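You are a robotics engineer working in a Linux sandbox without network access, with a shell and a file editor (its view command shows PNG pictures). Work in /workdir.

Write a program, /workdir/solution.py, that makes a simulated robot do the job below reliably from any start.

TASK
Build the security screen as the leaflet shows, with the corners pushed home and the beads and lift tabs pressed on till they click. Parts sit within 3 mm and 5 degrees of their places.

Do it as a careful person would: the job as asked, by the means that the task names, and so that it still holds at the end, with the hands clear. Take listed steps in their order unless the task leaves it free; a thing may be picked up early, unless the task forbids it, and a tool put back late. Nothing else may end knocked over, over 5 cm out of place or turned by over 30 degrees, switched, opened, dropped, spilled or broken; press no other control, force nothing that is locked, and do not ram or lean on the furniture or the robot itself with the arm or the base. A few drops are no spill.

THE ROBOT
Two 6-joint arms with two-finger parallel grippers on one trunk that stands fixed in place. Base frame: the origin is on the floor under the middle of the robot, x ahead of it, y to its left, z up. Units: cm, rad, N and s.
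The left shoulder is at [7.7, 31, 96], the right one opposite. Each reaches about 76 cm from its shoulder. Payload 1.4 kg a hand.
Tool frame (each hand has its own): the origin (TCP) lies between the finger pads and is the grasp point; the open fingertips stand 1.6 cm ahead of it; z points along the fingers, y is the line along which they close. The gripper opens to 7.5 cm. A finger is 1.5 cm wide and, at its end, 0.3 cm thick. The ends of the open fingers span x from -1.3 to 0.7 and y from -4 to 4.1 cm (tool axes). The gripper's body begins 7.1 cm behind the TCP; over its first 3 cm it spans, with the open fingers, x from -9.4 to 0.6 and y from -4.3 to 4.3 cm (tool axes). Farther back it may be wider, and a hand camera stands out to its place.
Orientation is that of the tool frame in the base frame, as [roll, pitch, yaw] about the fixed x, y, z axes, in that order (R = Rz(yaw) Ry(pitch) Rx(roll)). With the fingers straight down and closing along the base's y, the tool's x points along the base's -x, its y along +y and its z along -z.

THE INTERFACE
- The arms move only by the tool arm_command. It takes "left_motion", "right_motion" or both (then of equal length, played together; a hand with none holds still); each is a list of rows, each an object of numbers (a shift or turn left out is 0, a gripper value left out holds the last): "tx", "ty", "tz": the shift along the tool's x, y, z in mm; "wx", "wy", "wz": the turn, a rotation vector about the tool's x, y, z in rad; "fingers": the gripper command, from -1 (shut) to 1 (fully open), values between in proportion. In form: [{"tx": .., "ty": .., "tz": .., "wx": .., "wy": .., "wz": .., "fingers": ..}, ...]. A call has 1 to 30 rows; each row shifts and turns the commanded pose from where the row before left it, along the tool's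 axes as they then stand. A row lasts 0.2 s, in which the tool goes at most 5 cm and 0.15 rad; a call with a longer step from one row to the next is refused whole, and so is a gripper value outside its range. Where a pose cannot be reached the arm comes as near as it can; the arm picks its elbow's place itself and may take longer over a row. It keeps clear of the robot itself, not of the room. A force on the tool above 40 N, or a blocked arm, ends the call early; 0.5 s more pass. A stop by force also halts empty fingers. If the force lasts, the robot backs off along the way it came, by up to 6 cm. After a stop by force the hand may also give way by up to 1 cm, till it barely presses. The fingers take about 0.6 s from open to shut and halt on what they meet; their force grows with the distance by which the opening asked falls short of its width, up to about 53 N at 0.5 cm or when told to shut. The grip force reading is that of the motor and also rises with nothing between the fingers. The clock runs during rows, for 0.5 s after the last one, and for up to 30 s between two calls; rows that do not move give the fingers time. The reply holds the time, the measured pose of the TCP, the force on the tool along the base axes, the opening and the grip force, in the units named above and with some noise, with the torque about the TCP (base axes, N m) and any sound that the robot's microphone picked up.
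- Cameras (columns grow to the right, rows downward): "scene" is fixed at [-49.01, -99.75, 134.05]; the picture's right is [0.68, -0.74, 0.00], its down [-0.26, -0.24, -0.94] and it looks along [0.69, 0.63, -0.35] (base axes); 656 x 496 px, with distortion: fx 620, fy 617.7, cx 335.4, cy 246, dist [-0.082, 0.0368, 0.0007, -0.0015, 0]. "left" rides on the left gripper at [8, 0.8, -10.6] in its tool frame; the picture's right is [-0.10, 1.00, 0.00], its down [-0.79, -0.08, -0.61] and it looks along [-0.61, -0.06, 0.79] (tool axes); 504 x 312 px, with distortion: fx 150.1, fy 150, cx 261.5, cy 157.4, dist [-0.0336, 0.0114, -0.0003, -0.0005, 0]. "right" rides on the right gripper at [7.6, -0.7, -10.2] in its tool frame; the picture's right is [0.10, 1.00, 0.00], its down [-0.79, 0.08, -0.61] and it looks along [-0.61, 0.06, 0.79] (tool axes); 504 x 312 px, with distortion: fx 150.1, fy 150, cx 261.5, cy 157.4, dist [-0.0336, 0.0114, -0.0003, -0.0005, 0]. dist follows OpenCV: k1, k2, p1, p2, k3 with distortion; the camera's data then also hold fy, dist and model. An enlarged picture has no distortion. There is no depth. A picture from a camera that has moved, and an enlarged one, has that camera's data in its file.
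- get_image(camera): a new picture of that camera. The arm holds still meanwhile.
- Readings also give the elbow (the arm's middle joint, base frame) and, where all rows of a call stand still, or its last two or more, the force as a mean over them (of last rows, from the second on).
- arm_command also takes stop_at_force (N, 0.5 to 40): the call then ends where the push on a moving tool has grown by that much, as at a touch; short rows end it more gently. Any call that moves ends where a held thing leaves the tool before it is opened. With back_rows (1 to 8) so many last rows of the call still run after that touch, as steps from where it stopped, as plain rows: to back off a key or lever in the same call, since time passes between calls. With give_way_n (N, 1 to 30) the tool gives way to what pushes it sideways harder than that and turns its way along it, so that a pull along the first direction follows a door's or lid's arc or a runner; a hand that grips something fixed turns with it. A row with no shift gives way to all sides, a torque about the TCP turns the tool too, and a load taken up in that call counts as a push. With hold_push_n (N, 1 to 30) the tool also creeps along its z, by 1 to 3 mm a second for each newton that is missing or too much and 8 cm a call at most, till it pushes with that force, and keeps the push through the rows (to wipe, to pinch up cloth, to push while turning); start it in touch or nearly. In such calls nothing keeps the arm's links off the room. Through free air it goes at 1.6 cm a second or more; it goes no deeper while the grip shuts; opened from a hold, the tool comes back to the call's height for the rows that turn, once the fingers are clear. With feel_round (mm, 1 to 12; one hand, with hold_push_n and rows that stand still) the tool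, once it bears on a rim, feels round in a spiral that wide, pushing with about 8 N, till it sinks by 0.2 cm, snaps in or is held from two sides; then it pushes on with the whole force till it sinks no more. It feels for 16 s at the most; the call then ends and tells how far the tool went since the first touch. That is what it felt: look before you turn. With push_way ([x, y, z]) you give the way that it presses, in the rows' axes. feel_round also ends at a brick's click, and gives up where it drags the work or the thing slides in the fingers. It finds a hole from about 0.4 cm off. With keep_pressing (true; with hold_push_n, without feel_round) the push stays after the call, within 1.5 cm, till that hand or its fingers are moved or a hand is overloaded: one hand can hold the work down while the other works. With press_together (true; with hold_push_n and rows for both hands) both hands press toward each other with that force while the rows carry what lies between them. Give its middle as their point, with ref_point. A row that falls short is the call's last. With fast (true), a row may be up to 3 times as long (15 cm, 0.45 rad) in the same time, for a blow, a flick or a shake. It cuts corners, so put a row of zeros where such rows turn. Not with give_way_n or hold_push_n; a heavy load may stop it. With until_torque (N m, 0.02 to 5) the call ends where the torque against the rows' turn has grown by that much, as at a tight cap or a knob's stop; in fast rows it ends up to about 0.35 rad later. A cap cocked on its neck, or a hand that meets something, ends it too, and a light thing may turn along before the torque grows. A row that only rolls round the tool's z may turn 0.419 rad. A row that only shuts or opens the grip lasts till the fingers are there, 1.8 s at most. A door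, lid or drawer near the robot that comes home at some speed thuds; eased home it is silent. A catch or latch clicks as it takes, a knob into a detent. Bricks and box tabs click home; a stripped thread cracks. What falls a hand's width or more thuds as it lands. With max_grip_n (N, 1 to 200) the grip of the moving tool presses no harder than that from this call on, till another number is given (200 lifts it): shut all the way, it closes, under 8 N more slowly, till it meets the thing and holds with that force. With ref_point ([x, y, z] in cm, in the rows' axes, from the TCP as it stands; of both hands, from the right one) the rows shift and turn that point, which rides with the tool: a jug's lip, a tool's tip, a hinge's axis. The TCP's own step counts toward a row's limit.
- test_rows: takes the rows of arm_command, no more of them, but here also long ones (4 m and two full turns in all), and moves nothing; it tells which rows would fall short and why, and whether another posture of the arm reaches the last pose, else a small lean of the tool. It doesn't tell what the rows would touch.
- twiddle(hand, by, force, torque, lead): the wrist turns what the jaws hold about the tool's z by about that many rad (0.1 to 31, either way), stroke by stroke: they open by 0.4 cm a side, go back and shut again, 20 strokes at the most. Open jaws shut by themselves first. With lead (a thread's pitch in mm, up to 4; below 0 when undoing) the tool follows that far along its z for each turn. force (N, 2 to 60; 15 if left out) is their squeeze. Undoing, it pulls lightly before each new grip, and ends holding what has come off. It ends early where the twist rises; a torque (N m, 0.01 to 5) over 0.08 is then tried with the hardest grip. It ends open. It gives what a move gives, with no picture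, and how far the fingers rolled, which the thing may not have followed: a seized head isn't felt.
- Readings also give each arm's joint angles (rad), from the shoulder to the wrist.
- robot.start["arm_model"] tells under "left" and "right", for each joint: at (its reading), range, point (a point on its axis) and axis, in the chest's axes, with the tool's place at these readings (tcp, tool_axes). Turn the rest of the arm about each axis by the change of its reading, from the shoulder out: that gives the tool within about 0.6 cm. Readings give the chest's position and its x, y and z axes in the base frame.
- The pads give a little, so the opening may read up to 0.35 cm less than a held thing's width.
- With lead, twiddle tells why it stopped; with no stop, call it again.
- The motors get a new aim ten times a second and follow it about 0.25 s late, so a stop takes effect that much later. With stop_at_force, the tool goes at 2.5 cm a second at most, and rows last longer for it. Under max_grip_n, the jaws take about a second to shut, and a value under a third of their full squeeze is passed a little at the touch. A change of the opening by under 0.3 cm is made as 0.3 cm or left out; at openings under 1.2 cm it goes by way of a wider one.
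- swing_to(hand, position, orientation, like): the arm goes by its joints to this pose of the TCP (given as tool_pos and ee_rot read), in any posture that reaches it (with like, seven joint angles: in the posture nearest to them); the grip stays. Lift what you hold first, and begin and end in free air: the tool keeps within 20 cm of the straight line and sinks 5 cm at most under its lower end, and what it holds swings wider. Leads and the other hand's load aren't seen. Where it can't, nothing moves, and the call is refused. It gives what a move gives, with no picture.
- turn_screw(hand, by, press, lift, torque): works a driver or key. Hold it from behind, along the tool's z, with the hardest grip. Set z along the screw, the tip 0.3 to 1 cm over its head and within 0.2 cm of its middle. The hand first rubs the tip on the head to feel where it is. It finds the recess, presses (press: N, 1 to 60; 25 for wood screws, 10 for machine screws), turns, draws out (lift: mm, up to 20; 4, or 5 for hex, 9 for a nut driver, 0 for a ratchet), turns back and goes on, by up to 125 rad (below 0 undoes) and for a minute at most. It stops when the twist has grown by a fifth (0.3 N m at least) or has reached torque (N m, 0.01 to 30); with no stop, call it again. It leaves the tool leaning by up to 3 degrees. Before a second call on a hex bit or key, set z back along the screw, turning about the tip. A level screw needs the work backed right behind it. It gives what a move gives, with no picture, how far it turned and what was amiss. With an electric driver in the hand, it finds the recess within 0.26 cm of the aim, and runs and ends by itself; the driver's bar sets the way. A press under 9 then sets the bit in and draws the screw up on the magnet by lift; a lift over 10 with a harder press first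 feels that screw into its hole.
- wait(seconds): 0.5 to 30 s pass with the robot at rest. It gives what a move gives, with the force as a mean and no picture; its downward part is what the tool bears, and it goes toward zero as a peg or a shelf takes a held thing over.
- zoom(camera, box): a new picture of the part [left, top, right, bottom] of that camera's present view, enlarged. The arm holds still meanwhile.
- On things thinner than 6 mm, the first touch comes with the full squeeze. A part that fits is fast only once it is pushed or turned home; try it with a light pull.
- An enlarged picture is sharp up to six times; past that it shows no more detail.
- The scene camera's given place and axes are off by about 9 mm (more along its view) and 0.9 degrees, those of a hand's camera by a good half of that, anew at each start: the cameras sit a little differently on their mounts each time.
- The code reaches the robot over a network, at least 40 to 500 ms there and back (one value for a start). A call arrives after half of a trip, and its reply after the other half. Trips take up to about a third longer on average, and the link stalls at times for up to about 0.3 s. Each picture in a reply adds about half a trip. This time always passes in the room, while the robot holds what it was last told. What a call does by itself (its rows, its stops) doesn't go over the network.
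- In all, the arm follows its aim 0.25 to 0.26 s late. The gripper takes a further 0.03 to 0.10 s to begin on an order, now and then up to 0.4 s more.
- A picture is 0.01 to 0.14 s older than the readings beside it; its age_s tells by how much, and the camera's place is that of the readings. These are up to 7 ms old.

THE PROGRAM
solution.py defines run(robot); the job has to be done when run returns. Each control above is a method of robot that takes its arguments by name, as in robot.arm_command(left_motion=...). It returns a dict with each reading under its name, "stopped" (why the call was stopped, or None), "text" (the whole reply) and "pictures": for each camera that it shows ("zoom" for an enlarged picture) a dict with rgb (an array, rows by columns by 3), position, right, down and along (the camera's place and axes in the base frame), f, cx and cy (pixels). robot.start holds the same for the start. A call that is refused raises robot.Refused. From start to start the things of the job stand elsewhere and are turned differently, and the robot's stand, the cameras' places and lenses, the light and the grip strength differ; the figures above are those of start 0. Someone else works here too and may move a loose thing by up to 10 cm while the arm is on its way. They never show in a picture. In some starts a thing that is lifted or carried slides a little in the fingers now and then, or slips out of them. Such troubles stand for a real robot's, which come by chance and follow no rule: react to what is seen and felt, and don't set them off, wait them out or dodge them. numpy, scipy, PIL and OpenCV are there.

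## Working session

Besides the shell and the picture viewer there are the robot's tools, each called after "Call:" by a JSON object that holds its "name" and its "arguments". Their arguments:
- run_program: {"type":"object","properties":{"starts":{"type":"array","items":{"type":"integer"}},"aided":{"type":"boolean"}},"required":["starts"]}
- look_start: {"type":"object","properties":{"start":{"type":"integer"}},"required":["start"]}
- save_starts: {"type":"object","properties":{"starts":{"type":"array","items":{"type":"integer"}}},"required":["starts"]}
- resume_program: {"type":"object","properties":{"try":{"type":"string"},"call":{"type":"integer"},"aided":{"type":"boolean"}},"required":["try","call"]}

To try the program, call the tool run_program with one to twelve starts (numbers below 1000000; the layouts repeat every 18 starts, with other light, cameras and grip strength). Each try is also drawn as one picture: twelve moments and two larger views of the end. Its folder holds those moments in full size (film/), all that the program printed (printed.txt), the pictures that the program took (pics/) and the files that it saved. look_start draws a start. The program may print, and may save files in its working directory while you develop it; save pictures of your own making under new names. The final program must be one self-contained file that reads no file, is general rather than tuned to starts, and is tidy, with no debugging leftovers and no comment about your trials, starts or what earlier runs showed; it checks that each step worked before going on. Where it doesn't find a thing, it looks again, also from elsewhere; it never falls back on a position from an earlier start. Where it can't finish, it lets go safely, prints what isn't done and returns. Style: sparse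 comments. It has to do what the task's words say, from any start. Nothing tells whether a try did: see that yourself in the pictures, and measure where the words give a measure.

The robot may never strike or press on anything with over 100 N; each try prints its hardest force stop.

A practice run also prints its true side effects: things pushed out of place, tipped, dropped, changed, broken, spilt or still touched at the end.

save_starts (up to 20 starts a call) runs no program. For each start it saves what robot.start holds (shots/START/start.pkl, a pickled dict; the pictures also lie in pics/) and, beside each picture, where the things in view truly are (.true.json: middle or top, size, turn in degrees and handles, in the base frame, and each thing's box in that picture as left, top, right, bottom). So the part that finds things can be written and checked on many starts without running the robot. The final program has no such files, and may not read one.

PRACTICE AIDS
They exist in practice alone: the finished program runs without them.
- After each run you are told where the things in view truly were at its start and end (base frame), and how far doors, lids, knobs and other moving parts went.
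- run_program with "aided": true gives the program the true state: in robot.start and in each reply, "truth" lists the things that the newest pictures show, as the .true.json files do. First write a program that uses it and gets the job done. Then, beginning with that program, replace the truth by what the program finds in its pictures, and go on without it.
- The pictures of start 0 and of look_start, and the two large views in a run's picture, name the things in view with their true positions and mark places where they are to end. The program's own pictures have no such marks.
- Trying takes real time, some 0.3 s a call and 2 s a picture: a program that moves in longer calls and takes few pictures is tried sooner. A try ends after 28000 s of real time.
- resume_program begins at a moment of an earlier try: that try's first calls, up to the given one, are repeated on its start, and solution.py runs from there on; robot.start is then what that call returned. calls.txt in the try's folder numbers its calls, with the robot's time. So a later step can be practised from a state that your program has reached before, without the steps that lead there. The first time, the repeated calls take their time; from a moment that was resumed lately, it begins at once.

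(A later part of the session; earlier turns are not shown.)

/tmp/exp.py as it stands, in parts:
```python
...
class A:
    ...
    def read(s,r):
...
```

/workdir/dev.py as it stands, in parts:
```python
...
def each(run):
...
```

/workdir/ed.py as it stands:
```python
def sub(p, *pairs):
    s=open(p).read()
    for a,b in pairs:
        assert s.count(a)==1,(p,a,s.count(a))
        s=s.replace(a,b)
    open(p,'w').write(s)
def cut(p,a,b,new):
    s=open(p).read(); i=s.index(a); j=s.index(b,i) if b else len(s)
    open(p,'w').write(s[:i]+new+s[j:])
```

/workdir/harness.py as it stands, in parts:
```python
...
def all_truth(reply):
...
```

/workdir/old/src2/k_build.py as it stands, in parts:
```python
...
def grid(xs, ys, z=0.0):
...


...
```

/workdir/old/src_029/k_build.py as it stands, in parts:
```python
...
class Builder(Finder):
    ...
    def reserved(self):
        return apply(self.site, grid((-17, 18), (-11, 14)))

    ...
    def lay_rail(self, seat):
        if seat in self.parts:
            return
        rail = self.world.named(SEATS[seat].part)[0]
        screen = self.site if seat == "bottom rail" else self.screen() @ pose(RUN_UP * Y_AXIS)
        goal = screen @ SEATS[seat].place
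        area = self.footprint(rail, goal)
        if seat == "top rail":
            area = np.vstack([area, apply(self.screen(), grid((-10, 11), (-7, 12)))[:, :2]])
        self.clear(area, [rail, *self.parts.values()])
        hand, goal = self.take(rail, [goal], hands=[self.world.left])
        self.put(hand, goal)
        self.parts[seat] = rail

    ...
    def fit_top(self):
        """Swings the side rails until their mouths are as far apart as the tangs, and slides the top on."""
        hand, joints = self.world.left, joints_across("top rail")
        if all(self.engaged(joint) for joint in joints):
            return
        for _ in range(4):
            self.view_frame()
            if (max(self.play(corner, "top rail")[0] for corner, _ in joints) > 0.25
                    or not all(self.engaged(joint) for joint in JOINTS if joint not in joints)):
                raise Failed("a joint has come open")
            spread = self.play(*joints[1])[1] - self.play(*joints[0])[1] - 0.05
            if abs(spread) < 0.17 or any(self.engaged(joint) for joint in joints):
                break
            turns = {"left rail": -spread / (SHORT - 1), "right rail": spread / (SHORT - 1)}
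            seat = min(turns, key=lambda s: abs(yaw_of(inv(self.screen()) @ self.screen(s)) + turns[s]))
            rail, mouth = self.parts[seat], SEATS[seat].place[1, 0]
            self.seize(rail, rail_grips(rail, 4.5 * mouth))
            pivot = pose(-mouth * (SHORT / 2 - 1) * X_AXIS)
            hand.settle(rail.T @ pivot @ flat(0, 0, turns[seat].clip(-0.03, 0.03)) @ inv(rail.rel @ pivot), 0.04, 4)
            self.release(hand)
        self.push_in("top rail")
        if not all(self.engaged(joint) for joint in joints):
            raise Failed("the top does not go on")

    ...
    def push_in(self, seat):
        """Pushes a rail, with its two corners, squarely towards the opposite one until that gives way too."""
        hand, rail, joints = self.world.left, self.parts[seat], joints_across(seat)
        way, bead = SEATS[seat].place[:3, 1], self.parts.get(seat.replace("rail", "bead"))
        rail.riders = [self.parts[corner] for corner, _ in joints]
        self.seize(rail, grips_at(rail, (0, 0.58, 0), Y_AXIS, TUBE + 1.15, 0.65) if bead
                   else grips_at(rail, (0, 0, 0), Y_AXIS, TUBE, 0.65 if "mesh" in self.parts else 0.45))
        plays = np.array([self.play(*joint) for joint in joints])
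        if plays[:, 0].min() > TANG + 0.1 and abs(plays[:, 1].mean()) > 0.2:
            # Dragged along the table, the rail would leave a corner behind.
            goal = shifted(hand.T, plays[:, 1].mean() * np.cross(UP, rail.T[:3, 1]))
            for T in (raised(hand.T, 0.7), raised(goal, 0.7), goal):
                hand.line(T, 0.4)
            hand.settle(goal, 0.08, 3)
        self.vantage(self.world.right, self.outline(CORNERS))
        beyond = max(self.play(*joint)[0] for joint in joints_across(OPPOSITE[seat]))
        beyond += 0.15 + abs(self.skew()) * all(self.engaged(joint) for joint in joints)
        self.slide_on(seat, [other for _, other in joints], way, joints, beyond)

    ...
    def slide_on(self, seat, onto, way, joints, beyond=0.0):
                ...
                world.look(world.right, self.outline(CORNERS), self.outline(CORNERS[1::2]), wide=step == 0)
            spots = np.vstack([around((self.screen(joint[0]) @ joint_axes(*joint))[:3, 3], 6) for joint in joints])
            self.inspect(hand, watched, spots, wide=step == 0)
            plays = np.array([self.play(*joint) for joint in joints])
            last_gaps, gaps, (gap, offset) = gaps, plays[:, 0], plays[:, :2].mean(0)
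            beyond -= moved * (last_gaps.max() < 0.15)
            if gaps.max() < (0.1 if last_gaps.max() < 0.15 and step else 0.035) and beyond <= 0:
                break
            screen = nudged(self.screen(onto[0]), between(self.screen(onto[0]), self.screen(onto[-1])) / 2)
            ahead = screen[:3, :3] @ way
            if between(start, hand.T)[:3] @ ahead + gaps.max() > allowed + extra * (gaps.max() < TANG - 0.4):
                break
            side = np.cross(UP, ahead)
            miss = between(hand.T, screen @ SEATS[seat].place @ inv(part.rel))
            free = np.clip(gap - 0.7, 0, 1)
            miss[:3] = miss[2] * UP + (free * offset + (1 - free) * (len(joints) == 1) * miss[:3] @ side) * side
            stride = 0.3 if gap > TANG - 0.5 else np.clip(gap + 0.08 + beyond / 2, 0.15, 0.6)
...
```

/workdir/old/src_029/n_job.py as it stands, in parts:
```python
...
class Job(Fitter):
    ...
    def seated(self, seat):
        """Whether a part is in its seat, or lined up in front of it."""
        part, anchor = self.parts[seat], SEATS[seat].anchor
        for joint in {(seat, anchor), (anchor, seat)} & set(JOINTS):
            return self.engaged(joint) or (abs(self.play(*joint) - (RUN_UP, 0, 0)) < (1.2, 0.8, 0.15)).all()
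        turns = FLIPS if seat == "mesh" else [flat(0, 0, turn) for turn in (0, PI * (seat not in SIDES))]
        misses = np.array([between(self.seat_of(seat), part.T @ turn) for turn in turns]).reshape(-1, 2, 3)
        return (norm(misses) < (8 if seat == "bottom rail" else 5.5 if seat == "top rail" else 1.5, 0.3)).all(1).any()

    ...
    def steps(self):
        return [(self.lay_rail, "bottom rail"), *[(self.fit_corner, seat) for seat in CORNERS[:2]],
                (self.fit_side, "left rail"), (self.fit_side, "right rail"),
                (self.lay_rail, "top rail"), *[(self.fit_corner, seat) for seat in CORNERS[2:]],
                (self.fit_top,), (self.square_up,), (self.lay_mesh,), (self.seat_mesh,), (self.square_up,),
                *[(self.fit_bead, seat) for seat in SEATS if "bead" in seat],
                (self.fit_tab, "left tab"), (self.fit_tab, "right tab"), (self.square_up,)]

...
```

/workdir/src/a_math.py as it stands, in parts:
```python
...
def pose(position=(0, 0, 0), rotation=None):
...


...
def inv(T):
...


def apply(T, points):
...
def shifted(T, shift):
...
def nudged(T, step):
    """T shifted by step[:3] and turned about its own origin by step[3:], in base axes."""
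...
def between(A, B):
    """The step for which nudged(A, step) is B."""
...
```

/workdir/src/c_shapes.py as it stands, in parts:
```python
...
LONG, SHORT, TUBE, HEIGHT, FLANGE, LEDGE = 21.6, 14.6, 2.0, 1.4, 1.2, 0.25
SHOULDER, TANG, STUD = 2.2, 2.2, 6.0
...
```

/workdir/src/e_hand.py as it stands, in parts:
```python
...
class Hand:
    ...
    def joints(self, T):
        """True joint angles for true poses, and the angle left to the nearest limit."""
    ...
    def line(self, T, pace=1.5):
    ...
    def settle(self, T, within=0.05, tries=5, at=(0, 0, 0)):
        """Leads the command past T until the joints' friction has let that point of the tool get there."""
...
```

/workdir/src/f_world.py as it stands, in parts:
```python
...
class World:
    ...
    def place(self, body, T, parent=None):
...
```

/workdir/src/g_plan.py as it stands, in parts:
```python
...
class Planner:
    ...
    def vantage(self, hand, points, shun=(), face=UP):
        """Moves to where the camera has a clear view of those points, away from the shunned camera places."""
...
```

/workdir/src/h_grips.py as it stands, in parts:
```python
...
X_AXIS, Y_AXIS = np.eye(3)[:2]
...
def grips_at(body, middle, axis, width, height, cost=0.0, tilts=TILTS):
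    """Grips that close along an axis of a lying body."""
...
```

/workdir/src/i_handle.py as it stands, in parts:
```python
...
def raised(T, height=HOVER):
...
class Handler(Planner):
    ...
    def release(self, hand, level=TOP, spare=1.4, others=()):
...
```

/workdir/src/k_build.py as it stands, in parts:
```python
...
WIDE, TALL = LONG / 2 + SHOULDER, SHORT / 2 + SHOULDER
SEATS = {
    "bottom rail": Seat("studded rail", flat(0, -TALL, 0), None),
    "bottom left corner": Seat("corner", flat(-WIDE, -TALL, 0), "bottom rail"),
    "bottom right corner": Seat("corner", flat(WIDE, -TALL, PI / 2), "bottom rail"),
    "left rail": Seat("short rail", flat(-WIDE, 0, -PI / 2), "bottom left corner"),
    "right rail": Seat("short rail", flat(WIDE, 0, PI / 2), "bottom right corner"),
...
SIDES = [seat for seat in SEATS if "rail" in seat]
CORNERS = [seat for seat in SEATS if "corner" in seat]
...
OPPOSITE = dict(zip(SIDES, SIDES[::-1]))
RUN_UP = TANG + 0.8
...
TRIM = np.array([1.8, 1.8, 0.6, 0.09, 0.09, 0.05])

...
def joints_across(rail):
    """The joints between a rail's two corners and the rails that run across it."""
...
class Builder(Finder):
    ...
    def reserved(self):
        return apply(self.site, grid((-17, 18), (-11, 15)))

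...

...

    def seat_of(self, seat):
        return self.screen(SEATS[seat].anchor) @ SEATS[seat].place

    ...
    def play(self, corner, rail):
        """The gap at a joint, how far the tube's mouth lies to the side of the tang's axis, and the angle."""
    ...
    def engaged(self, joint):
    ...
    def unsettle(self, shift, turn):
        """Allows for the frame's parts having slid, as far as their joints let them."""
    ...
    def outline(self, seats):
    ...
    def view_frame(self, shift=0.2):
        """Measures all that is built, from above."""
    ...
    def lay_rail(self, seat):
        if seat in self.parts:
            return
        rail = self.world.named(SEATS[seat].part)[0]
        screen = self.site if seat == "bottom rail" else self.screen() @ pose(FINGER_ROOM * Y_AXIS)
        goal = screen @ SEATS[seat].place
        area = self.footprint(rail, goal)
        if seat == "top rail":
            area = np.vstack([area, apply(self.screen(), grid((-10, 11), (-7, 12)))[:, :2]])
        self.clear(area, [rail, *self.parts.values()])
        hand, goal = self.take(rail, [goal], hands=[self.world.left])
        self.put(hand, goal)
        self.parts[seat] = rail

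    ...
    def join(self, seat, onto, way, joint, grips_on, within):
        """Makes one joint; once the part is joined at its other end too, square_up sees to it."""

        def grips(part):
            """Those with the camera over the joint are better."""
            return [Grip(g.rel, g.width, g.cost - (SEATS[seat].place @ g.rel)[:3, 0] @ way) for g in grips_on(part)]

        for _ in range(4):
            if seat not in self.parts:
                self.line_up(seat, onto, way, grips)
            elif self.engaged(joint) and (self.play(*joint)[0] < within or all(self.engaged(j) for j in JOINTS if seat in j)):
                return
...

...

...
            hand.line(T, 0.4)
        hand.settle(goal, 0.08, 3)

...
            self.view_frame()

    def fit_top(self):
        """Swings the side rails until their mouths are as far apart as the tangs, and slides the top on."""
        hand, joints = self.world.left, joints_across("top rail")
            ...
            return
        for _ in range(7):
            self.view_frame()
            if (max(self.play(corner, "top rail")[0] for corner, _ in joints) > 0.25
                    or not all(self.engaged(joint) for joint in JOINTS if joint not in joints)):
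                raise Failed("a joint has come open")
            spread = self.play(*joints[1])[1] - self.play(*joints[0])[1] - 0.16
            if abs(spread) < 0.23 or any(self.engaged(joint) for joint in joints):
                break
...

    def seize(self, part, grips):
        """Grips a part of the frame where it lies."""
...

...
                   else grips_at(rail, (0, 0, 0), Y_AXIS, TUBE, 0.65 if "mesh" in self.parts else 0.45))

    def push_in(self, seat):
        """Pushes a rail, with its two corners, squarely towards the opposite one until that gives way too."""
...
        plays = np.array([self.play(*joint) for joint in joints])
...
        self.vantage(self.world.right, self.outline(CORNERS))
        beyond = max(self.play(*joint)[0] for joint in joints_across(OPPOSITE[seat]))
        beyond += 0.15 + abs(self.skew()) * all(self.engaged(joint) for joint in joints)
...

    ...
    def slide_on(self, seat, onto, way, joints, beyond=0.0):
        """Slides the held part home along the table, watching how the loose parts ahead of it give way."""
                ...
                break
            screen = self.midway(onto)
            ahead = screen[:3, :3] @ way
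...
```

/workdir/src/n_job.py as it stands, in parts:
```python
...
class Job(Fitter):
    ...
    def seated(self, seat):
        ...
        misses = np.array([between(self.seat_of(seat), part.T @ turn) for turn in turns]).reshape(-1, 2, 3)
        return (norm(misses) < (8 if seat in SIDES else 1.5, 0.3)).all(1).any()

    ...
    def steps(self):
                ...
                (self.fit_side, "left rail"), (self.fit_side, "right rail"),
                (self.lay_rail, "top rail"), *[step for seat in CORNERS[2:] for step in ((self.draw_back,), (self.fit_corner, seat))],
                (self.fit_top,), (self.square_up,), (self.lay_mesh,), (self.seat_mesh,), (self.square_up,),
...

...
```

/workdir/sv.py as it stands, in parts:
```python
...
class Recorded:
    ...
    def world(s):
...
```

```bash
cd /workdir && python3 - <<'E'
exec(open('ed.py').read())
sub('src/k_build.py',
("RUN_UP = TANG + 0.8\n", "RUN_UP = TANG + 0.8\nFINGER_ROOM = TANG + 2.0  # how far back the top lies while its corners are fitted\n"),
("grid((-17, 18), (-11, 14))", "grid((-17, 18), (-11, 15))"),
("self.screen() @ pose(RUN_UP * Y_AXIS)", "self.screen() @ pose(FINGER_ROOM * Y_AXIS)"),
("    def seat_of(self, seat):\n", '''    def midway(self, seats):
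        first, last = self.screen(seats[0]), self.screen(seats[-1])
        return nudged(first, between(first, last) / 2)

    def seat_of(self, seat):
'''),
("nudged(self.screen(onto[0]), between(self.screen(onto[0]), self.screen(onto[-1])) / 2)", "self.midway(onto)"),
("    def fit_top(self):\n", '''    def top_gaps(self):
        """How far each end of the top rail is short of its place on the side rails."""
        return np.array([apply(inv(self.screen(side)) @ self.screen("top rail"), SEATS[corner].place[:3, 3])[1] - TALL
                         for corner, side in joints_across("top rail")])

    def carry_top(self, gap):
        """Lifts the held top into line with the sides; dragged across the table, it would leave a corner behind."""
        hand, rail, screen = self.world.left, self.parts["top rail"], self.midway(SIDES[1:3])
        gap += max(apply(inv(screen), self.parts[side].T[:3, 3])[1] for side in SIDES[1:3])
        goal = screen @ pose(gap * Y_AXIS) @ SEATS["top rail"].place @ inv(rail.rel)
        free = shifted(hand.T, min(0, self.top_gaps().min() - TANG - 0.4) * rail.T[:3, 1])
        for T in (free, raised(free, 0.7), raised(goal, 0.7), goal):
            hand.line(T, 0.4)
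        hand.settle(goal, 0.08, 3)

    def draw_back(self):
        """Unless the top is on, makes room for a finger between its tangs and the sides."""
        if self.top_gaps().min() < FINGER_ROOM - 0.75 and not all(map(self.engaged, joints_across("top rail"))):
            self.seize_rail("top rail")
            self.carry_top(FINGER_ROOM - 0.2)
            self.unsettle(0.3, 0.02)
            self.release(self.world.left)
            self.view_frame()

    def fit_top(self):
'''),
("- self.play(*joints[0])[1] - 0.05\n            if abs(spread) < 0.17 or", "- self.play(*joints[0])[1] - 0.16\n            if abs(spread) < 0.23 or"),
("""            return
        for _ in range(4):
            self.view_frame()
""", """            return
        for _ in range(7):
            self.view_frame()
"""),
("""    def push_in(self, seat):
""", '''    def seize_rail(self, seat):
        """Grips a rail of the frame by its middle, over its bead if it has one, with the corners that are in it."""
        rail, bead = self.parts[seat], seat.replace("rail", "bead")
        rail.riders = [self.parts[corner] for corner, _ in joints_across(seat) if self.engaged((corner, seat))]
        self.seize(rail, grips_at(rail, (0, 0.58, 0), Y_AXIS, TUBE + 1.15, 0.65) if bead in self.parts
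                   else grips_at(rail, (0, 0, 0), Y_AXIS, TUBE, 0.65 if "mesh" in self.parts else 0.45))

    def push_in(self, seat):
'''))
s=open('src/k_build.py').read()
a=s.index("        hand, rail, joints = self.world.left, self.parts[seat], joints_across(seat)\n")
b=s.index("        self.vantage(self.world.right, self.outline(CORNERS))")
s=s[:a]+'''        joints = joints_across(seat)
        self.seize_rail(seat)
        plays = np.array([self.play(*joint) for joint in joints])
        if seat == "top rail" and plays[:, 0].min() > TANG + 0.1 and (abs(plays[:, 1:].mean(0)) > (0.2, 0.04)).any():
            self.carry_top(RUN_UP - 0.2)
'''+s[b:]
s=s.replace("self.slide_on(seat, [other for _, other in joints], way, joints, beyond)","self.slide_on(seat, [other for _, other in joints], SEATS[seat].place[:3, 1], joints, beyond)")
open('src/k_build.py','w').write(s)
sub('src/n_job.py',
("*[(self.fit_corner, seat) for seat in CORNERS[2:]],", "*[step for seat in CORNERS[2:] for step in ((self.draw_back,), (self.fit_corner, seat))],"),
('(8 if seat == "bottom rail" else 5.5 if seat == "top rail" else 1.5, 0.3)', '(8 if seat in SIDES else 1.5, 0.3)'))
E
cat src/f_world.py src/m_trim.py; cat tools/beads.py
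```

```text
# ---------------------------------------------------------------- what is known about the bench

def resting(body, T, level=TOP):
    """The pose in which a body let go at T comes to lie at that level."""
    axis = np.argmax(abs(T[2, :3]))
    up = T[:3, axis] * np.sign(T[2, axis])
    R = rot(unit(np.cross(up, UP)) * np.arccos(min(up[2], 1))) @ T[:3, :3]
    position = apply(T, body.shape.middle) - R @ body.shape.middle
    return pose((*position[:2], level - (body.shape.points @ R[2]).min()), R)


class World:
    """One Gaussian estimate of both arms' errors and of every body's pose, corrected by each picture."""

    def __init__(self, robot):
        self.robot = robot
        self.hands = self.left, self.right = Hand(robot, "left"), Hand(robot, "right")
        size = len(ARM_SPREAD)
        self.left.slot, self.right.slot = slice(0, size), slice(size, 2 * size)
        # In the middle posture the joints' offsets turn the tool, but don't shift it.
        spread = np.diag(ARM_SPREAD)
        spread[BASE, OFFSET] = -self.left.chain.jacobian(MID_POSTURE)[:3] * ARM_SPREAD[OFFSET]
        self.cov = np.kron(np.eye(2), spread @ spread.T)
        self.bodies = []
        self.pictures = []
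        self.leads = []

    def other(self, hand):
        return self.right if hand is self.left else self.left

    def named(self, *names):
        return [b for b in self.bodies if b.name in names]

    def add(self, body):
        taken = {b.slot.start for b in self.bodies}
        start = next(index for index in itertools.count(self.right.slot.stop, 6) if index not in taken)
        body.slot = slice(start, start + 6)
        self.cov = np.pad(self.cov, (0, max(0, start + 6 - len(self.cov))))
        self.place(body, body.T)
        self.bodies.append(body)
        return body

    def spot(self, hand, bodies, shift, turn):
        """Adds bodies that were placed by way of that hand's camera, and so share its errors."""
        for body in bodies:
            self.add(body)
        ray = bodies[0].T[:3, 3] - hand.camera[:3, 3]
        twist, link = np.diag([0, 0, 0, 0, 0, 1.0]), np.eye(len(self.cov))
        twist[:3] = (np.eye(3) - np.outer(ray, UP) / ray[2]) @ np.c_[np.eye(3), np.cross(np.eye(3), bodies[0].T[:3, 3]).T]
        twist = twist @ hand.sensitivity()[1]
        for body in bodies:
            link[body.slot, hand.slot] = np.kron(np.eye(2), body.T[:3, :3].T) @ twist
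        self.cov = link @ self.cov @ link.T
        self.doubt(bodies, shift, turn)

    def forget(self, body):
        self.bodies.remove(body)
        self.leads.append((body.paint, body.middle))

    def doubt(self, bodies, shift, turn, lying=True):
        """Allows for the bodies having moved as one. Lying bodies can only slide and spin."""
        spread = np.diag([shift, shift, 0, 0, 0, turn] if lying else [shift] * 3 + [turn] * 3)
        centre = bodies[0].parent.T[:3, 3] if bodies[0].parent else np.mean([b.middle for b in bodies], axis=0)
        effect = np.zeros((len(self.cov), 6))
        for body in bodies:
            lever = np.eye(6)
            lever[:3, 3:] = np.cross(np.eye(3), body.T[:3, 3] - centre).T
            effect[body.slot] = np.kron(np.eye(2), body.T[:3, :3].T) @ lever @ spread
        self.cov += effect @ effect.T

    def loosen(self, bodies, shift, turn):
        """Allows for loosely joined bodies having moved, together and each for itself."""
        for some in [bodies] + [[body] for body in bodies]:
            self.doubt(some, shift, turn)

    def tie(self, bodies, measure, wanted, spread):
        """Takes in that a measure of those bodies' poses has the wanted values, within that spread."""
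        value = measure()
        J = np.zeros((len(value), len(self.cov)))
        for body in bodies:
            kept = body.rel
            for index, step in enumerate(1e-4 * np.eye(6), body.slot.start):
                body.rel = kept @ nudged(np.eye(4), step)
                J[:, index] = (measure() - value) / 1e-4
            body.rel = kept
        gain = self.cov @ J.T @ np.linalg.inv(J @ self.cov @ J.T + np.diag(spread) ** 2)
        self.cov -= gain @ J @ self.cov
        self.correct(self.state(), gain @ (wanted - value))

    def state(self):
        return [h.error.copy() for h in self.hands], [b.rel for b in self.bodies]

    def correct(self, state, step):
        for hand, error in zip(self.hands, state[0]):
            hand.error = error + step[hand.slot]
            hand.update()
        for body, place in zip(self.bodies, state[1]):
            body.rel = place @ nudged(np.eye(4), step[body.slot])

    def saved(self):
        return self.bodies[:], self.state(), self.cov.copy()

    def restore(self, saved):
        self.bodies, self.cov = saved[0][:], saved[2].copy()
        self.correct(saved[1], np.zeros(len(self.cov)))

    def place(self, body, T, parent=None):
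        body.rel, body.parent = T if parent is None else inv(parent.T) @ T, parent
        self.cov[body.slot], self.cov[:, body.slot] = 0, 0

    def hold(self, hand, body):
        hand.held = body
        for member in body.group:
            self.place(member, member.T, hand)
        self.loosen(body.group, 0.09, 0.015)

    def let_go(self, hand, level=TOP):
        body, hand.held = hand.held, None
        for member in body.group:
            self.place(member, resting(member, member.T, level))
        self.loosen(body.group, 0.15, 0.02)
        body.riders = []

    def screens(self, hand):
        other = self.other(hand)
        return hand.covers + other.covers + [hand.palm, other.palm, other.boom]

    def shoot(self, hand, points=None, most=3.6):
        """A picture from the hand's camera, enlarged to show those points."""
        lens = self.robot.start["pictures"][hand.side]
        size = np.array(lens["rgb"].shape[1::-1], float)
        low, high = np.zeros(2), size
        if points is not None:
            local = apply(inv(hand.camera), points)
            xy = local[:, :2] / np.maximum(local[:, 2:], 1)
            square = np.minimum((xy ** 2).sum(1, keepdims=True), 3)
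            bent = xy * (1 + lens["dist"][0] * square + lens["dist"][1] * square ** 2)
            pixels = np.clip(bent * lens["f"] + [lens["cx"], lens["cy"]], 0, size)
            span = size * np.clip(((np.ptp(pixels, axis=0) + 24) / size).max(), 1 / most, 1)
            low = np.clip((pixels.min(0) + pixels.max(0) - span) / 2, 0, size - span)
            high = low + span
        return self.zoom(hand, np.r_[low, high])

    def zoom(self, hand, corners):
        reply = self.robot.zoom(camera=hand.side, box=[int(round(v)) for v in corners])
        return Picture(reply["pictures"]["zoom"])

    def look(self, hand, *subjects, wide=True):
        hand.calm()
        self.pictures = [self.shoot(hand, points) for points in [None] * wide + list(subjects)]
        if self.bodies:
            self.fit(hand, self.pictures)

    def age(self):
        """The arms' unexplained slack fades as they move."""
        for hand in self.hands:
            keep = np.exp(-norm(hand.q - hand.looked_from) / 0.5)
            index = np.arange(len(self.cov))[hand.slot][SLACK]
            self.cov[index] *= keep
            self.cov[:, index] *= keep
            self.cov[index, index] += (1.02 - keep ** 2) * ARM_SPREAD[SLACK] ** 2
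            hand.error[SLACK] *= keep
            hand.looked_from = hand.q
            hand.update()

    def jacobian(self, hand, matches, sensitivity):
        J = np.zeros((len(matches.point), len(self.cov)))
        J[:, hand.slot] = -matches.twist_gain(ORIGIN) @ sensitivity[hand][1]
        for index in np.unique(matches.owner):
            body, rows = matches.bodies[index], matches.owner == index
            body = body.parent if body.fast else body
            if body.slot:
                J[rows, body.slot] = matches.twist_gain(body.T)[rows] @ np.kron(np.eye(2), body.T[:3, :3])
            if body.parent:
                J[rows, body.parent.slot] += matches.twist_gain(ORIGIN)[rows] @ sensitivity[body.parent][0]
        return J

    def fit(self, hand, pictures, bodies=None, screens=None):
        self.age()
        bodies = self.bodies if bodies is None else bodies
        screens = self.screens(hand) if screens is None else screens
        state = self.state()
        sensitivity = {h: h.sensitivity() for h in self.hands if h is hand or h.held}
        step, identity = np.zeros(len(self.cov)), np.eye(len(self.cov))
        for stage in ((1.3, 1.0, 0.8, 0.6), (0.45, 0.33, 0.25, 0.18), (0.12, 0.06, 0, 0)):
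            found = []
            for picture in pictures:
                matches = Matches(picture, hand.camera, bodies, screens).project(hand.camera)
                J = self.jacobian(hand, matches, sensitivity)
                spread = np.clip(np.sqrt(np.abs((J @ self.cov * J).sum(1))), 2, 25)
                found.append((matches.search(int(min(2.2 * stage[0] * spread.max(initial=0), 45)) + 4), J, spread))
            for share in stage:
                H, g = np.zeros_like(self.cov), np.zeros(len(self.cov))
                for matches, J, spread in found:
                    blur = np.maximum(matches.project(hand.camera).floor, share * spread)
                    off, support = matches.residuals(blur)
                    weight = support * matches.weight / blur ** 2 * (2 if share else 1)
                    H += J.T @ (J * weight[:, None])
                    g += J.T @ (weight * off)
                step = self.cov @ np.linalg.solve(identity + H @ self.cov, g + H @ step)
                self.correct(state, step)
        cov = np.linalg.solve(identity + self.cov @ H, self.cov)
        self.cov = (cov + cov.T) / 2

    def agreement(self, hand, pictures, bodies):
        """How far (0 to 1) the pictures bear out the bodies' edges in the worst direction, how much edge they
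        should show, and the weight of the evidence."""
        screens = [b for b in self.bodies if b not in bodies] + self.screens(hand)
        seen, borne, amount, evidence = np.zeros((3, 3)), np.zeros((3, 3)), 0.0, 0.0
        centre = pose(np.mean([b.middle for b in bodies], axis=0))
        size = max(norm(b.points - centre[:3, 3]).max() for b in bodies)
        for picture in pictures:
            matches = Matches(picture, hand.camera, bodies, screens).search(5).project(hand.camera)
            support = matches.residuals(matches.floor)[1]
            J = matches.twist_gain(centre)[:, [0, 1, 5]] / norm(matches.gain)[:, None] * [1, 1, 2 / size]
            weight = matches.weight * (matches.outline | (support > 0.5))
            seen += J.T @ (J * weight[:, None])
            borne += J.T @ (J * (weight * support)[:, None])
            amount += weight.sum()
            evidence += matches.weight @ (support - 0.15 - 0.25 * matches.outline)
        mean = np.trace(borne) / (np.trace(seen) + 1e-6)
        worst = np.linalg.eigvals(np.linalg.solve(seen + 0.5 * np.eye(3), borne + 0.5 * mean * np.eye(3))).real.min()
        return worst, amount, evidence

    def strays(self, hand):
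        """The bodies of which the last wide picture shows little where it should show their outline."""
        matches = Matches(self.pictures[0], hand.camera, self.bodies, self.screens(hand) + [ROBOT])
        support = matches.search(5).project(hand.camera).residuals(np.hypot(matches.floor, 0.2 * norm(matches.gain)))[1]
        weight = matches.weight * matches.outline * (unit(hand.camera[:3, 3] - matches.world)[:, 2] > 0.55)
        shown, due = (np.bincount(matches.owner, weight * share, len(self.bodies)) for share in (support, 1))
        return [body for body, some, most in zip(self.bodies, shown, due) if some < 0.35 * most - 0.6]

    def refit(self, hand, bodies, spread, lying):
        """Fits the last pictures again with more freedom for those bodies, and keeps the better result."""
        saved, before = self.saved(), self.agreement(hand, self.pictures, bodies)[2]
        self.doubt(bodies, spread, spread / 6, lying)
        self.fit(hand, self.pictures)
        if self.agreement(hand, self.pictures, bodies)[2] < before:
            self.restore(saved)

    def calibrate_camera(self, hand):
        """Finds the camera's place on the hand from the outline of the fingers."""
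        for width, most in ((3.0, 1.0), (3.0, 2.0), (5.0, 3.6), (OPEN, 3.6)):
            if abs(hand.width - width) > 0.3:
                hand.set_width(width)
            fingers = [Body("finger", cover.rel, FINGERS[s], hand) for s, cover in zip((-1, 1), hand.covers)]
            cuff = Body("cuff", np.eye(4), Shape(box((-10, 1), (-8, 8), (-9, -3.2), False)), hand)
            self.pictures = [self.shoot(hand, apply(hand.T, [(0, 0, 0)]), most)]
            self.fit(hand, self.pictures, fingers, [cuff])



# ---------------------------------------------------------------- beads and tabs

TAB_TRIES = 0.15 * np.array([(0, 0), (0, 0), (1, 0), (-1, 0), (0, 1), (0, -1)])


def tab_grips():
    """By the fin, with the fingertips just above the foot."""
    return grips_at(Body("tab", pose(TOP * UP)), (0, 0, 0), Y_AXIS, 0.34, 1.33, tilts=TILTS[2:6])


def bead_grips(bead):
    """Those from which the camera sees both ends."""
    places = np.outer((-1, 1), bead.shape.points[:, 0].max() - np.array([8.0, 6.5])).ravel()
    return [grip for place in places for grip in grips_at(bead, (place, 0, 0), Y_AXIS, 1.1, 0.62, 0.3 * abs(place))
            if grip.rel[0, 0] * place > 0]


class Fitter(MeshLayer):
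    def take_for(self, seat, part, grips):
        """Brings a part to above the white tube beside its seat, where it shows best."""
        hand, goals = self.world.left, [raised(self.seat_of(seat), 0.6) @ flat(0, 0, turn) for turn in (0, PI)]
        goal = self.take(part, goals, grips, [hand], list(self.parts.values()))[1]
        hand.clicked = False
        self.unsettle(0.1, 0.008)
        self.bring(hand, shifted(goal, -1.6 * ("bead" in seat) * self.seat_of(seat)[:3, 1]), 2.4)
        if "tab" in seat and abs(apply(inv(part.rel), TIP * UP)[0]) > 0.8:
            raise Failed("the tab sits askew in the fingers")

    def leave(self, hand):
        """Lets go of the held part, and looks how it has come to lie."""
        part = hand.held
        hand.set_width(hand.width + 1.4)
        self.world.let_go(hand)
        hand.line(raised(hand.T), 1.2)
        self.world.forget(part)
        self.find_missing()

    def over_seat(self, seat, offset):
        """The tool's pose that has the held part that far from its seat."""
        part, goal = self.world.left.held, self.seat_of(seat) @ pose(offset)
        return goal @ flat(0, 0, PI * (goal[:3, 0] @ part.T[:3, 0] < 0)) @ inv(part.rel)

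    def hover(self, seat, offset, within):
        hand, part = self.world.left, self.world.left.held
        T = self.over_seat(seat, offset)
        hand.glide(T, 0.5)
        hand.settle(T, within, 4)
        self.world.doubt([part], 0.03, 0.003, lying=False)
        self.unsettle(0.03, 0.002)
        ends = apply(part.T, np.outer((-1, 1), X_AXIS) * part.shape.points[:, 0].max())
        self.world.look(hand, *[around(end, 2.5) for end in ends] if "bead" in seat else [around(part.middle, 3)])

    def lay_bead(self, seat):
        world, hand = self.world, self.world.left
        bead = self.spare(seat, self.seat_of(seat)[None, :3, 3])
        self.take_for(seat, bead, bead_grips(bead))
        for offset, within in (((0, -1.6, 2.1), 0.3), ((0, 0, 1.9), 0.2), ((0, 0, 1.5), 0.15)):
            self.hover(seat, offset, within)
        above, inside = (self.over_seat(seat, (0, 0.03, height)) for height in (1.35, 0.65))
        for _ in range(4):
            hand.glide(above, 0.4)
            hand.settle(above, 0.07, 5)
            hand.glide(inside, 0.4)
            if abs(between(hand.T, inside)[:3] @ bead.T[:3, 0]) < 0.17:
                break
        hand.settle(self.over_seat(seat, (0, -0.08, 0.5)), 0.08, 3)
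        hand.set_width(hand.width + 0.6)
        hand.held, self.parts[seat] = None, bead
        world.place(bead, raised(self.seat_of(seat), 0.1))
        hand.line(raised(hand.T), 1.2)

    def press_bead(self, seat):
        """Presses a bead till it clicks, unless it is felt to lie on the frame."""
        hand = self.world.left
        for place in (0, -6, 6):
            T = self.touch(hand, apply(self.seat_of(seat), (place, 0, 1.3)))
            if self.press_home(T):
                self.fasten(seat)
            high = hand.T[2, 3] > T[2, 3] + 0.38
            hand.line(raised(hand.T, 3))
            if high or self.done(seat):
                return

    def take_out(self, seat):
        """Lifts a bead out of the frame and on to the table, where it can be seen better."""
        world, hand, bead = self.world, self.world.left, self.parts[seat]
        world.place(bead, self.seat_of(seat) @ pose((0, 0.15, 0.15)))
        grips = grips_at(bead, (0, 0, 0), Y_AXIS, 1.1, HEIGHT + 0.08, tilts=TILTS[2:6])
        grip = grips[self.effort(hand, grips, bead.T).argmin()]
        self.travel(hand, raised(bead.T @ grip.rel), 3.0)
        self.grasp(hand, bead, grip)
        del self.parts[seat]
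        self.set_aside(hand)
        self.leave(hand)

    def fit_bead(self, seat):
        for _ in range(4):
            if seat not in self.parts:
                self.lay_bead(seat)
            if not self.done(seat):
                self.press_bead(seat)
            if self.done(seat):
                return
            self.take_out(seat)
        raise Failed("the %s does not click" % seat)

    def press_home(self, T):
        """Presses down at T, harder and harder, until a click is heard."""
        hand = self.world.left
        trim = between(hand.reading_for(hand.T), hand.command) * [1, 1, 0, 1, 1, 1]
        with suppress(Failed):
            for force in (3, 8, 12, 16, 20, 24, 28):
                if not hand.clicked:
                    hand.press(nudged(T, trim), -force * UP)
                    trim += 0.3 * between(hand.T, T) * [1, 1, 0, 1, 1, 1]
        hand.press(hand.T, -0.5 * UP)
        clicked, hand.clicked = hand.clicked, False
        return clicked

    def stand_up(self, tab):
        """Turns a tab that lies on its side or end far enough for it to fall on its foot."""
        axis = unit(np.cross(tab.T[:3, 2], UP))
        base = nudged(tab.T, np.r_[0, 0, 0, 62 * DEG * axis])
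        base[2, 3] += TOP + 0.03 - apply(base, tab.shape.points)[:, 2].min()
        grips = all_grips(tab)
        poses, cost = self.free_places(tab, base)
        onward = self.effort(self.world.left, tab_grips(), [resting(tab, T) for T in poses]).min(1).clip(max=8)
        choices = []
        for hand in self.world.hands:
            now = self.usable(hand, self.fitting(tab, grips), tab.T, [tab])
            if now:
                total = cost + onward + (self.effort(hand, now, poses) + self.effort(hand, now, tab.T)).min(1)
                choices += [(total[i], i, hand, now) for i in np.argsort(total)[:40] if total[i] < np.inf]
        for _, i, hand, now in sorted(choices, key=lambda choice: choice[0]):
            grip = self.best_way(tab, hand, now, [poses[i]])[1]
            if grip:
                self.pick(hand, tab, grip)
                self.bring(hand, poses[i])
                self.lower(hand, poses[i])
                return self.leave(hand)
        turning = [g for g in grips if -0.45 < (base @ g.rel)[2, 0] * -1 < 0.68]
        self.relay(tab, [(hand, turning) for hand in self.world.hands])

    def fit_tab(self, seat):
        hand, place = self.world.left, self.seat_of(seat)[None, :3, 3]
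        if self.done(seat):
            return
        self.parts.pop(seat, None)
        for _ in range(5):
            tab = self.spare(seat, place)
            if tab.T[2, 2] > 0.9:
                break
            self.stand_up(tab)
        else:
            raise Failed("a tab does not stand up")
        self.take_for(seat, tab, tab_grips())
        for x, y in TAB_TRIES:
            for height, within in ((1.8, 0.15), (0.9, 0.06)):
                self.hover(seat, (x, y, height), within)
            hand.settle(self.over_seat(seat, (x, y, 0.65)), 0.04, 8)
            T = self.over_seat(seat, (x, y, 0.1))
            hand.glide(T, 0.2)
            if self.press_home(T):
                hand.set_width(hand.width + 1.2)
                hand.held, self.parts[seat] = None, tab
                self.fasten(seat)
                return hand.line(raised(hand.T))
            hand.line(raised(hand.T, 2.5), 0.8)
            self.unsettle(0.2, 0.01)
            self.check_load(hand)
        raise Failed("the %s does not click" % seat)
exec(open('/workdir/dev.py').read())
import re
for run in sys.argv[1:]:
    L=open(glob.glob(f'/workdir/runs/{run}*/log.txt')[0]).read().splitlines()
    ev=[];prev=[];seat=None
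    for i,l in enumerate(L):
        m=re.match(r'\[\s*(\d+)',l)
        if not m: continue
        n=int(m.group(1))
        if ' hover ' in l and 'bead' in l: seat=l.split('hover ')[1].split(' [')[0]; hov=True; nh=n
        if 'settle' in l: prev.append((n,l))
        if ' touch ' in l and seat and hov:
            hov=False
            pr=[x for x in L[i:i+40] if 'press' in x]
            f=[]
            for x in pr:
                if 'press 0.5' in x: break
                f.append(x)
            z=[float(re.findall(r'-?\d+\.\d*',x.split('off')[1])[2]) for x in f]
            ev.append((seat,prev[-2][0],prev[-1][0],n,re.sub(' +',' ',prev[-2][1].split('settle')[1].split('push')[0])[:20],re.sub(' +',' ',prev[-1][1].split('settle')[1])[:20],len(f),z[:1]))
    want={n for e in ev for n in (e[1],e[1]+1,e[2],e[3])}
    tr={}
    for n,name,k,r in each(run):
        if n in want:
            t=r.get('truth'); t=t.get('things') if isinstance(t,dict) else t
            tr[n]=(t,np.array(r.get('left_tool_pos',[0,0,0])))
    for e in ev:
        out=[]
        for n in (e[1]+1,e[2],e[3]):
            t,p=tr[n]
            key={'left':'short cl','right':'short cl','top':'long cl','bottom':'long cl'}[e[0].split()[0]]
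            rk={'left':'short sc','right':'short sc','top':'plain top','bottom':'studded'}[e[0].split()[0]]
            try:
                b=min([x for x in t if x['name'].startswith(key)],key=lambda x:norm(np.array(x['centre'])-p))
                r=min([x for x in t if x['name'].startswith(rk)],key=lambda x:norm(np.array(x['centre'])-p))
                d=rot(-r['yaw']*DEG*UP)@(np.array(b['centre'])-r['centre'])
                out.append('(%.1f %.2f z%.1f y%d t%d)'%(d[0],abs(d[1])-1.0,b['centre'][2]-75.05,(b['yaw']-r['yaw']+90)%180-90,b['tilt']))
            except ValueError: out.append('?')
        print(run[-2:],e[0][:3],e[1],e[4],e[5],*out,'n',e[6],e[7])
```

```bash
cd /workdir && tools/lg 029_start66 1966 2130 "hover|settle|touch|press|bear|FAILED|take_out|pick|agree|reply" 150 | head -70
```

```text
[1966 1749] pick right <black bead [47.7 -24.6]> grip(w1.1 c0.0 at [-0.1 0. 1.9] tilt 7)
[1971 1756] agree black bead 0.79 26
[1973 1758] settle [-0.03 -0.03 -0.09 -0.16 0.23 -0.03] push [0.13 -0.17 -0.54]
[1976 1761] settle [0.03 0.08 0. -0.03 -0.11 0.33] push [0.06 0.09 -0.7 ]
[1985 1771] agree black bead 0.81 24
[1987 1774] settle [0.01 0.07 0.09 -0.12 0.17 0.18] push [0.11 -0.16 -0.17]
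[1992 1777] agree black bead 0.77 25
[1992 1777] pick left <black bead [45.3 -3. ]> grip(w1.1 c0.8 at [2.8 0. 2.3] tilt 7)
[1999 1794] agree black bead 0.82 28
[2000 1795] settle [0.01 -0.02 -0.03 -0.08 -0.03 -0. ] push [-0. -0.06 -1.35]
[2005 1800] settle [0.01 -0.06 0.08 -0.16 0.07 -0.02] push [0.02 -0.11 0.15]
[2013 1811] agree black bead 0.77 22
[2013 1811] hover top bead [0,-1.60,2.10] 0.30
[2014 1812] settle [0.06 0.03 0.02 0.3 0. 0.21] push [0.34 0.12 -0.37]
[2017 1812] hover top bead [0,0,1.90] 0.20
[2018 1814] settle [-0.05 -0.07 0.01 0.01 -0.05 0.13] push [0.19 -0.11 1.03]
[2022 1816] hover top bead [0,0,1.50] 0.15
[2024 1818] settle [0.11 0. 0.08 0.24 -0.18 0.09] push [0.19 -0.16 -0.93]
[2029 1820] settle [-0.02 -0.03 -0.05 0.2 0.06 0.03] push [0.21 -0.21 -0.96]
[2033 1824] settle [0.06 0.02 0.3 -0.09 -0.16 0.07] push [0.83 -0.34 -5.65]
[2035 1827] touch left [49.26 35.59 75.75]
[2041 1833] settle [0.03 0.03 0.04 -0.06 0.05 0.04] push [0.25 0.11 -0.58]
[2042 1834] press 3.0 off [-0.25 0.07 -0.16 0.19 0.34 0.03] push [0.16 0.14 -1.95] w 0.40
[2043 1835] press 8.0 off [-0.19 0.12 -0.14 0.2 0.32 0.04] push [0.23 0.1 -6.62] w 0.40
[2044 1836] press 12.0 off [-0.18 0.14 -0.19 0.27 0.26 0.04] push [0.18 0.04 -10.21] w 0.40
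[2045 1837] press 16.0 off [-0.12 0.16 -0.19 0.22 0.13 0.03] push [0.14 0.01 -13.44] w 0.40
[2046 1837] press 20.0 off [-0.09 0.12 -0.2 0.19 0.14 0.03] push [0.2 -0.01 -17.1 ] w 0.40
[2047 1838] press 24.0 off [-0.05 0.12 -0.17 0.14 0.13 0.03] push [0.26 -0.06 -20.78] w 0.40
[2048 1839] press 28.0 off [-0.03 0.09 -0.22 0.1 0.18 -0.08] push [0.24 0.01 -24.08] w 0.40
[2049 1841] press 0.5 off [-0.22 -0.01 -0.12 -0.06 0.42 -0.07] push [0.13 0.04 -0.78] w 0.40
[2050 1842] touch left [49.17 29.58 75.75]
[2055 1847] settle [0.03 0.05 0.03 -0.05 0.01 0.02] push [-0.05 0.14 -0.52]
[2056 1848] press 3.0 off [-0.22 0.15 -0.23 0.72 0.42 0.17] push [-0.22 -0.09 -1.68] w 0.40
[2057 1849] press 8.0 off [-0.17 0.31 -0.2 0.59 0.45 0.4 ] push [-0.01 -0.45 -6.51] w 0.40
[2058 1850] press 12.0 off [-0.18 0.14 -0.24 0.65 0.61 0.12] push [0.18 -0.47 -9.92] w 0.40
[2059 1850] press 16.0 off [-0.14 0.15 -0.25 0.59 0.39 0.11] push [0.28 -0.58 -13.55] w 0.40
[2060 1851] press 20.0 off [-0.08 0.21 -0.26 0.53 0.26 0.11] push [0.26 -0.74 -17. ] w 0.40
[2061 1852] press 24.0 off [-0.07 0.28 -0.26 0.48 0.38 0.29] push [0.39 -0.87 -20.73] w 0.40
[2062 1853] press 28.0 off [-0.2 0.12 -0.36 0.42 0.53 0.12] push [0.33 -0.79 -23.84] w 0.40
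[2063 1855] press 0.5 off [-0.23 0.24 -0.2 0.4 0.44 0.12] push [0.11 -0.1 -1.07] w 0.40
[2064 1856] touch left [49.25 41.55 75.75]
[2072 1864] settle [-0.04 -0. 0.1 -0.07 -0.01 0.02] push [-0.27 0.36 1.24]
[2073 1865] press 3.0 off [-0.03 0.01 -0.21 0.42 0.24 -0.34] push [0.15 0.01 -2.09] w 0.40
[2074 1866] press 8.0 off [0. 0.06 -0.23 0.57 -0.01 -0.12] push [0.04 -0.16 -6.45] w 0.40
[2075 1867] press 12.0 off [0.02 0.16 -0.21 0.6 -0.03 -0.12] push [-0. -0.33 -9.82] w 0.40
[2076 1868] press 16.0 off [0.06 0.17 -0.23 0.52 0.03 -0.12] push [0.16 -0.38 -13.51] w 0.40
[2077 1868] press 20.0 off [0.11 0.2 -0.22 0.5 0.03 -0.12] push [0.2 -0.43 -16.95] w 0.40
[2078 1869] press 24.0 off [0.1 0.22 -0.23 0.59 -0.14 -0. ] push [0.13 -0.52 -20.5 ] w 0.40
[2079 1870] press 28.0 off [0.11 0.2 -0.24 0.57 -0.21 0.11] push [-0. -0.67 -23.98] w 0.40
[2080 1872] press 0.5 off [-0.11 0.08 -0.13 0.33 0.09 -0. ] push [0.32 0.05 -1.05] w 0.40
[2081 1873] take_out top bead
[2084 1876] settle [-0.08 0. 0.04 0.09 -0.13 -0.2 ] push [0.26 -0.55 -1.8 ]
[2085 1877] settle [-0.01 -0.03 -0.03 -0. 0.34 0.16] push [0.34 -0.48 -1.41]
[2087 1879] FAILED 16 the fingers missed the black bead
[2095 1887] agree studded rail 0.84 35
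[2095 1887] agree short rail 0.90 21
[2095 1887] agree short rail 0.90 22
[2095 1887] agree top rail 0.90 20
[2095 1887] agree corner 0.71 17
[2095 1887] agree corner 0.68 19
[2095 1887] agree corner 0.88 9
[2095 1887] agree corner 0.89 9
[2101 1889] agree studded rail 0.82 35
[2101 1889] agree short rail 0.90 21
[2101 1889] agree short rail 0.90 22
[2101 1889] agree top rail 0.90 19
[2101 1889] agree corner 0.73 17
[2101 1889] agree corner 0.67 18
[2101 1889] agree corner 0.88 9
[2101 1889] agree corner 0.89 9
```

```bash
cd /workdir && cat > tools/tr.py <<'E'
exec(open('/workdir/dev.py').read())
run,a,b,key=sys.argv[1],int(sys.argv[2]),int(sys.argv[3]),sys.argv[4].split(',')
last=None
for n,name,k,r in each(run):
    if n>b: break
    if n<a: continue
    th=[t for t in all_truth(r) if any(x in t['name'] for x in key)]
    s=' | '.join('%s %s y%s t%s'%(t['name'][:9],t['centre'],t['yaw'],t['tilt']) for t in th)
    if s and s!=last: print(n,name[:4],r.get('left_width'),s); last=s
E
python3 tools/tr.py 029_start66 2020 2090 "long cl,plain" | cut -c1-190; d=runs/029_start66/ov; ls $d | awk -F_ '$1>=2013 && $1<=2101' | tr '\n' ' '; sed -n '/def touch/,/^$/p' src/l_mesh.py
```

```text
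2020 zoom None plain top [50.3, 35.7, 74.7] y90.0 t0 | long clam [33.3, 35.7, 75.1] y90.0 t0 | long clam [49.3, 35.6, 76.9] y-90.0 t0
2023 arm_ 1.0 plain top [50.3, 35.7, 74.7] y90.0 t0 | long clam [33.3, 35.7, 75.1] y90.0 t0 | long clam [49.3, 35.7, 76.8] y-91.0 t0
2024 arm_ 1.0 plain top [50.3, 35.7, 74.7] y90.0 t0 | long clam [33.3, 35.7, 75.1] y90.0 t0 | long clam [49.5, 35.8, 76.7] y-90.0 t0
2028 arm_ 1.0 plain top [50.3, 35.7, 74.7] y90.0 t0 | long clam [33.3, 35.7, 75.1] y90.0 t0 | long clam [49.1, 35.7, 76.4] y-90.0 t0
2029 arm_ 1.0 plain top [50.3, 35.7, 74.7] y90.0 t0 | long clam [33.3, 35.7, 75.1] y90.0 t0 | long clam [49.2, 35.7, 76.3] y-90.0 t0
2030 arm_ 1.0 plain top [50.3, 35.7, 74.7] y90.0 t0 | long clam [33.3, 35.7, 75.1] y90.0 t0 | long clam [49.4, 35.7, 76.0] y-90.0 t1
2031 arm_ 1.0 plain top [50.3, 35.7, 74.7] y90.0 t0 | long clam [33.3, 35.7, 75.1] y90.0 t0 | long clam [49.4, 35.7, 76.0] y-90.0 t0
2032 arm_ 1.0 plain top [50.3, 35.7, 74.7] y90.0 t0 | long clam [33.3, 35.7, 75.1] y90.0 t0 | long clam [49.4, 35.7, 76.0] y-90.0 t1
2034 arm_ 1.6 plain top [50.3, 35.7, 74.7] y90.0 t0 | long clam [33.3, 35.7, 75.1] y90.0 t0 | long clam [48.6, 35.7, 75.0] y-90.0 t90
2086 arm_ 0.0 plain top [50.3, 35.7, 74.7] y90.0 t0 | long clam [33.3, 35.7, 75.1] y90.0 t0 | long clam [48.4, 35.7, 75.0] y-92.0 t90
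2087 arm_ 2.5 plain top [50.3, 35.7, 74.7] y90.0 t0 | long clam [33.3, 35.7, 75.1] y90.0 t0 | long clam [47.1, 35.7, 75.0] y-93.0 t90
2013_l_0.jpg 2013_l_1.jpg 2017_l_0.jpg 2017_l_1.jpg 2017_l_2.jpg 2022_l_0.jpg 2022_l_1.jpg 2022_l_2.jpg 2027_l_0.jpg 2027_l_1.jpg 2027_l_2.jpg 2038_l_0.jpg 2053_l_0.jpg 2068_l_0.jpg 2095_l_0.jpg 2095_l_1.jpg 2095_l_2.jpg 2095_l_3.jpg 2095_l_4.jpg 2101_l_0.jpg 2101_l_1.jpg 2101_l_2.jpg 2101_l_3.jpg 2101_l_4.jpg     def touch(self, hand, point, width=0.3):
        """Brings the fingertips down to just above a point; gives the pose in which they rest on it."""
        headings, ignore = yaw_of(self.screen()) + np.arange(4) * PI / 2, [*self.parts.values(), *self.world.named("mesh")]
        poses = np.array([tips_at(point, facing(heading, tilt), point[2] - TOP) for heading in headings for tilt in TILTS[2:8]])
        free = np.minimum(*[self.clearance(hand, raised(poses, z), width, ignore) for z in (0, 2.5)])
        cost = 0.12 / hand.joints(poses)[1].clip(0.01) + 30 * (1 + poses[:, 2, 2]) - 0.2 * poses[:, :3, 0] @ hand.T[:3, 0]
        if free.max() < 0.05:
            raise Failed("the fingertips don't reach the place to press")
        T = poses[np.argmin(np.where(free >= 0.05, cost, np.inf))]
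        self.travel(hand, raised(T, 2.5), width, alone=True)
        self.world.look(hand)
        hand.line(raised(T, 0.4), 0.8)
        hand.settle(raised(T, 0.15), 0.08, 3)
        return T
```

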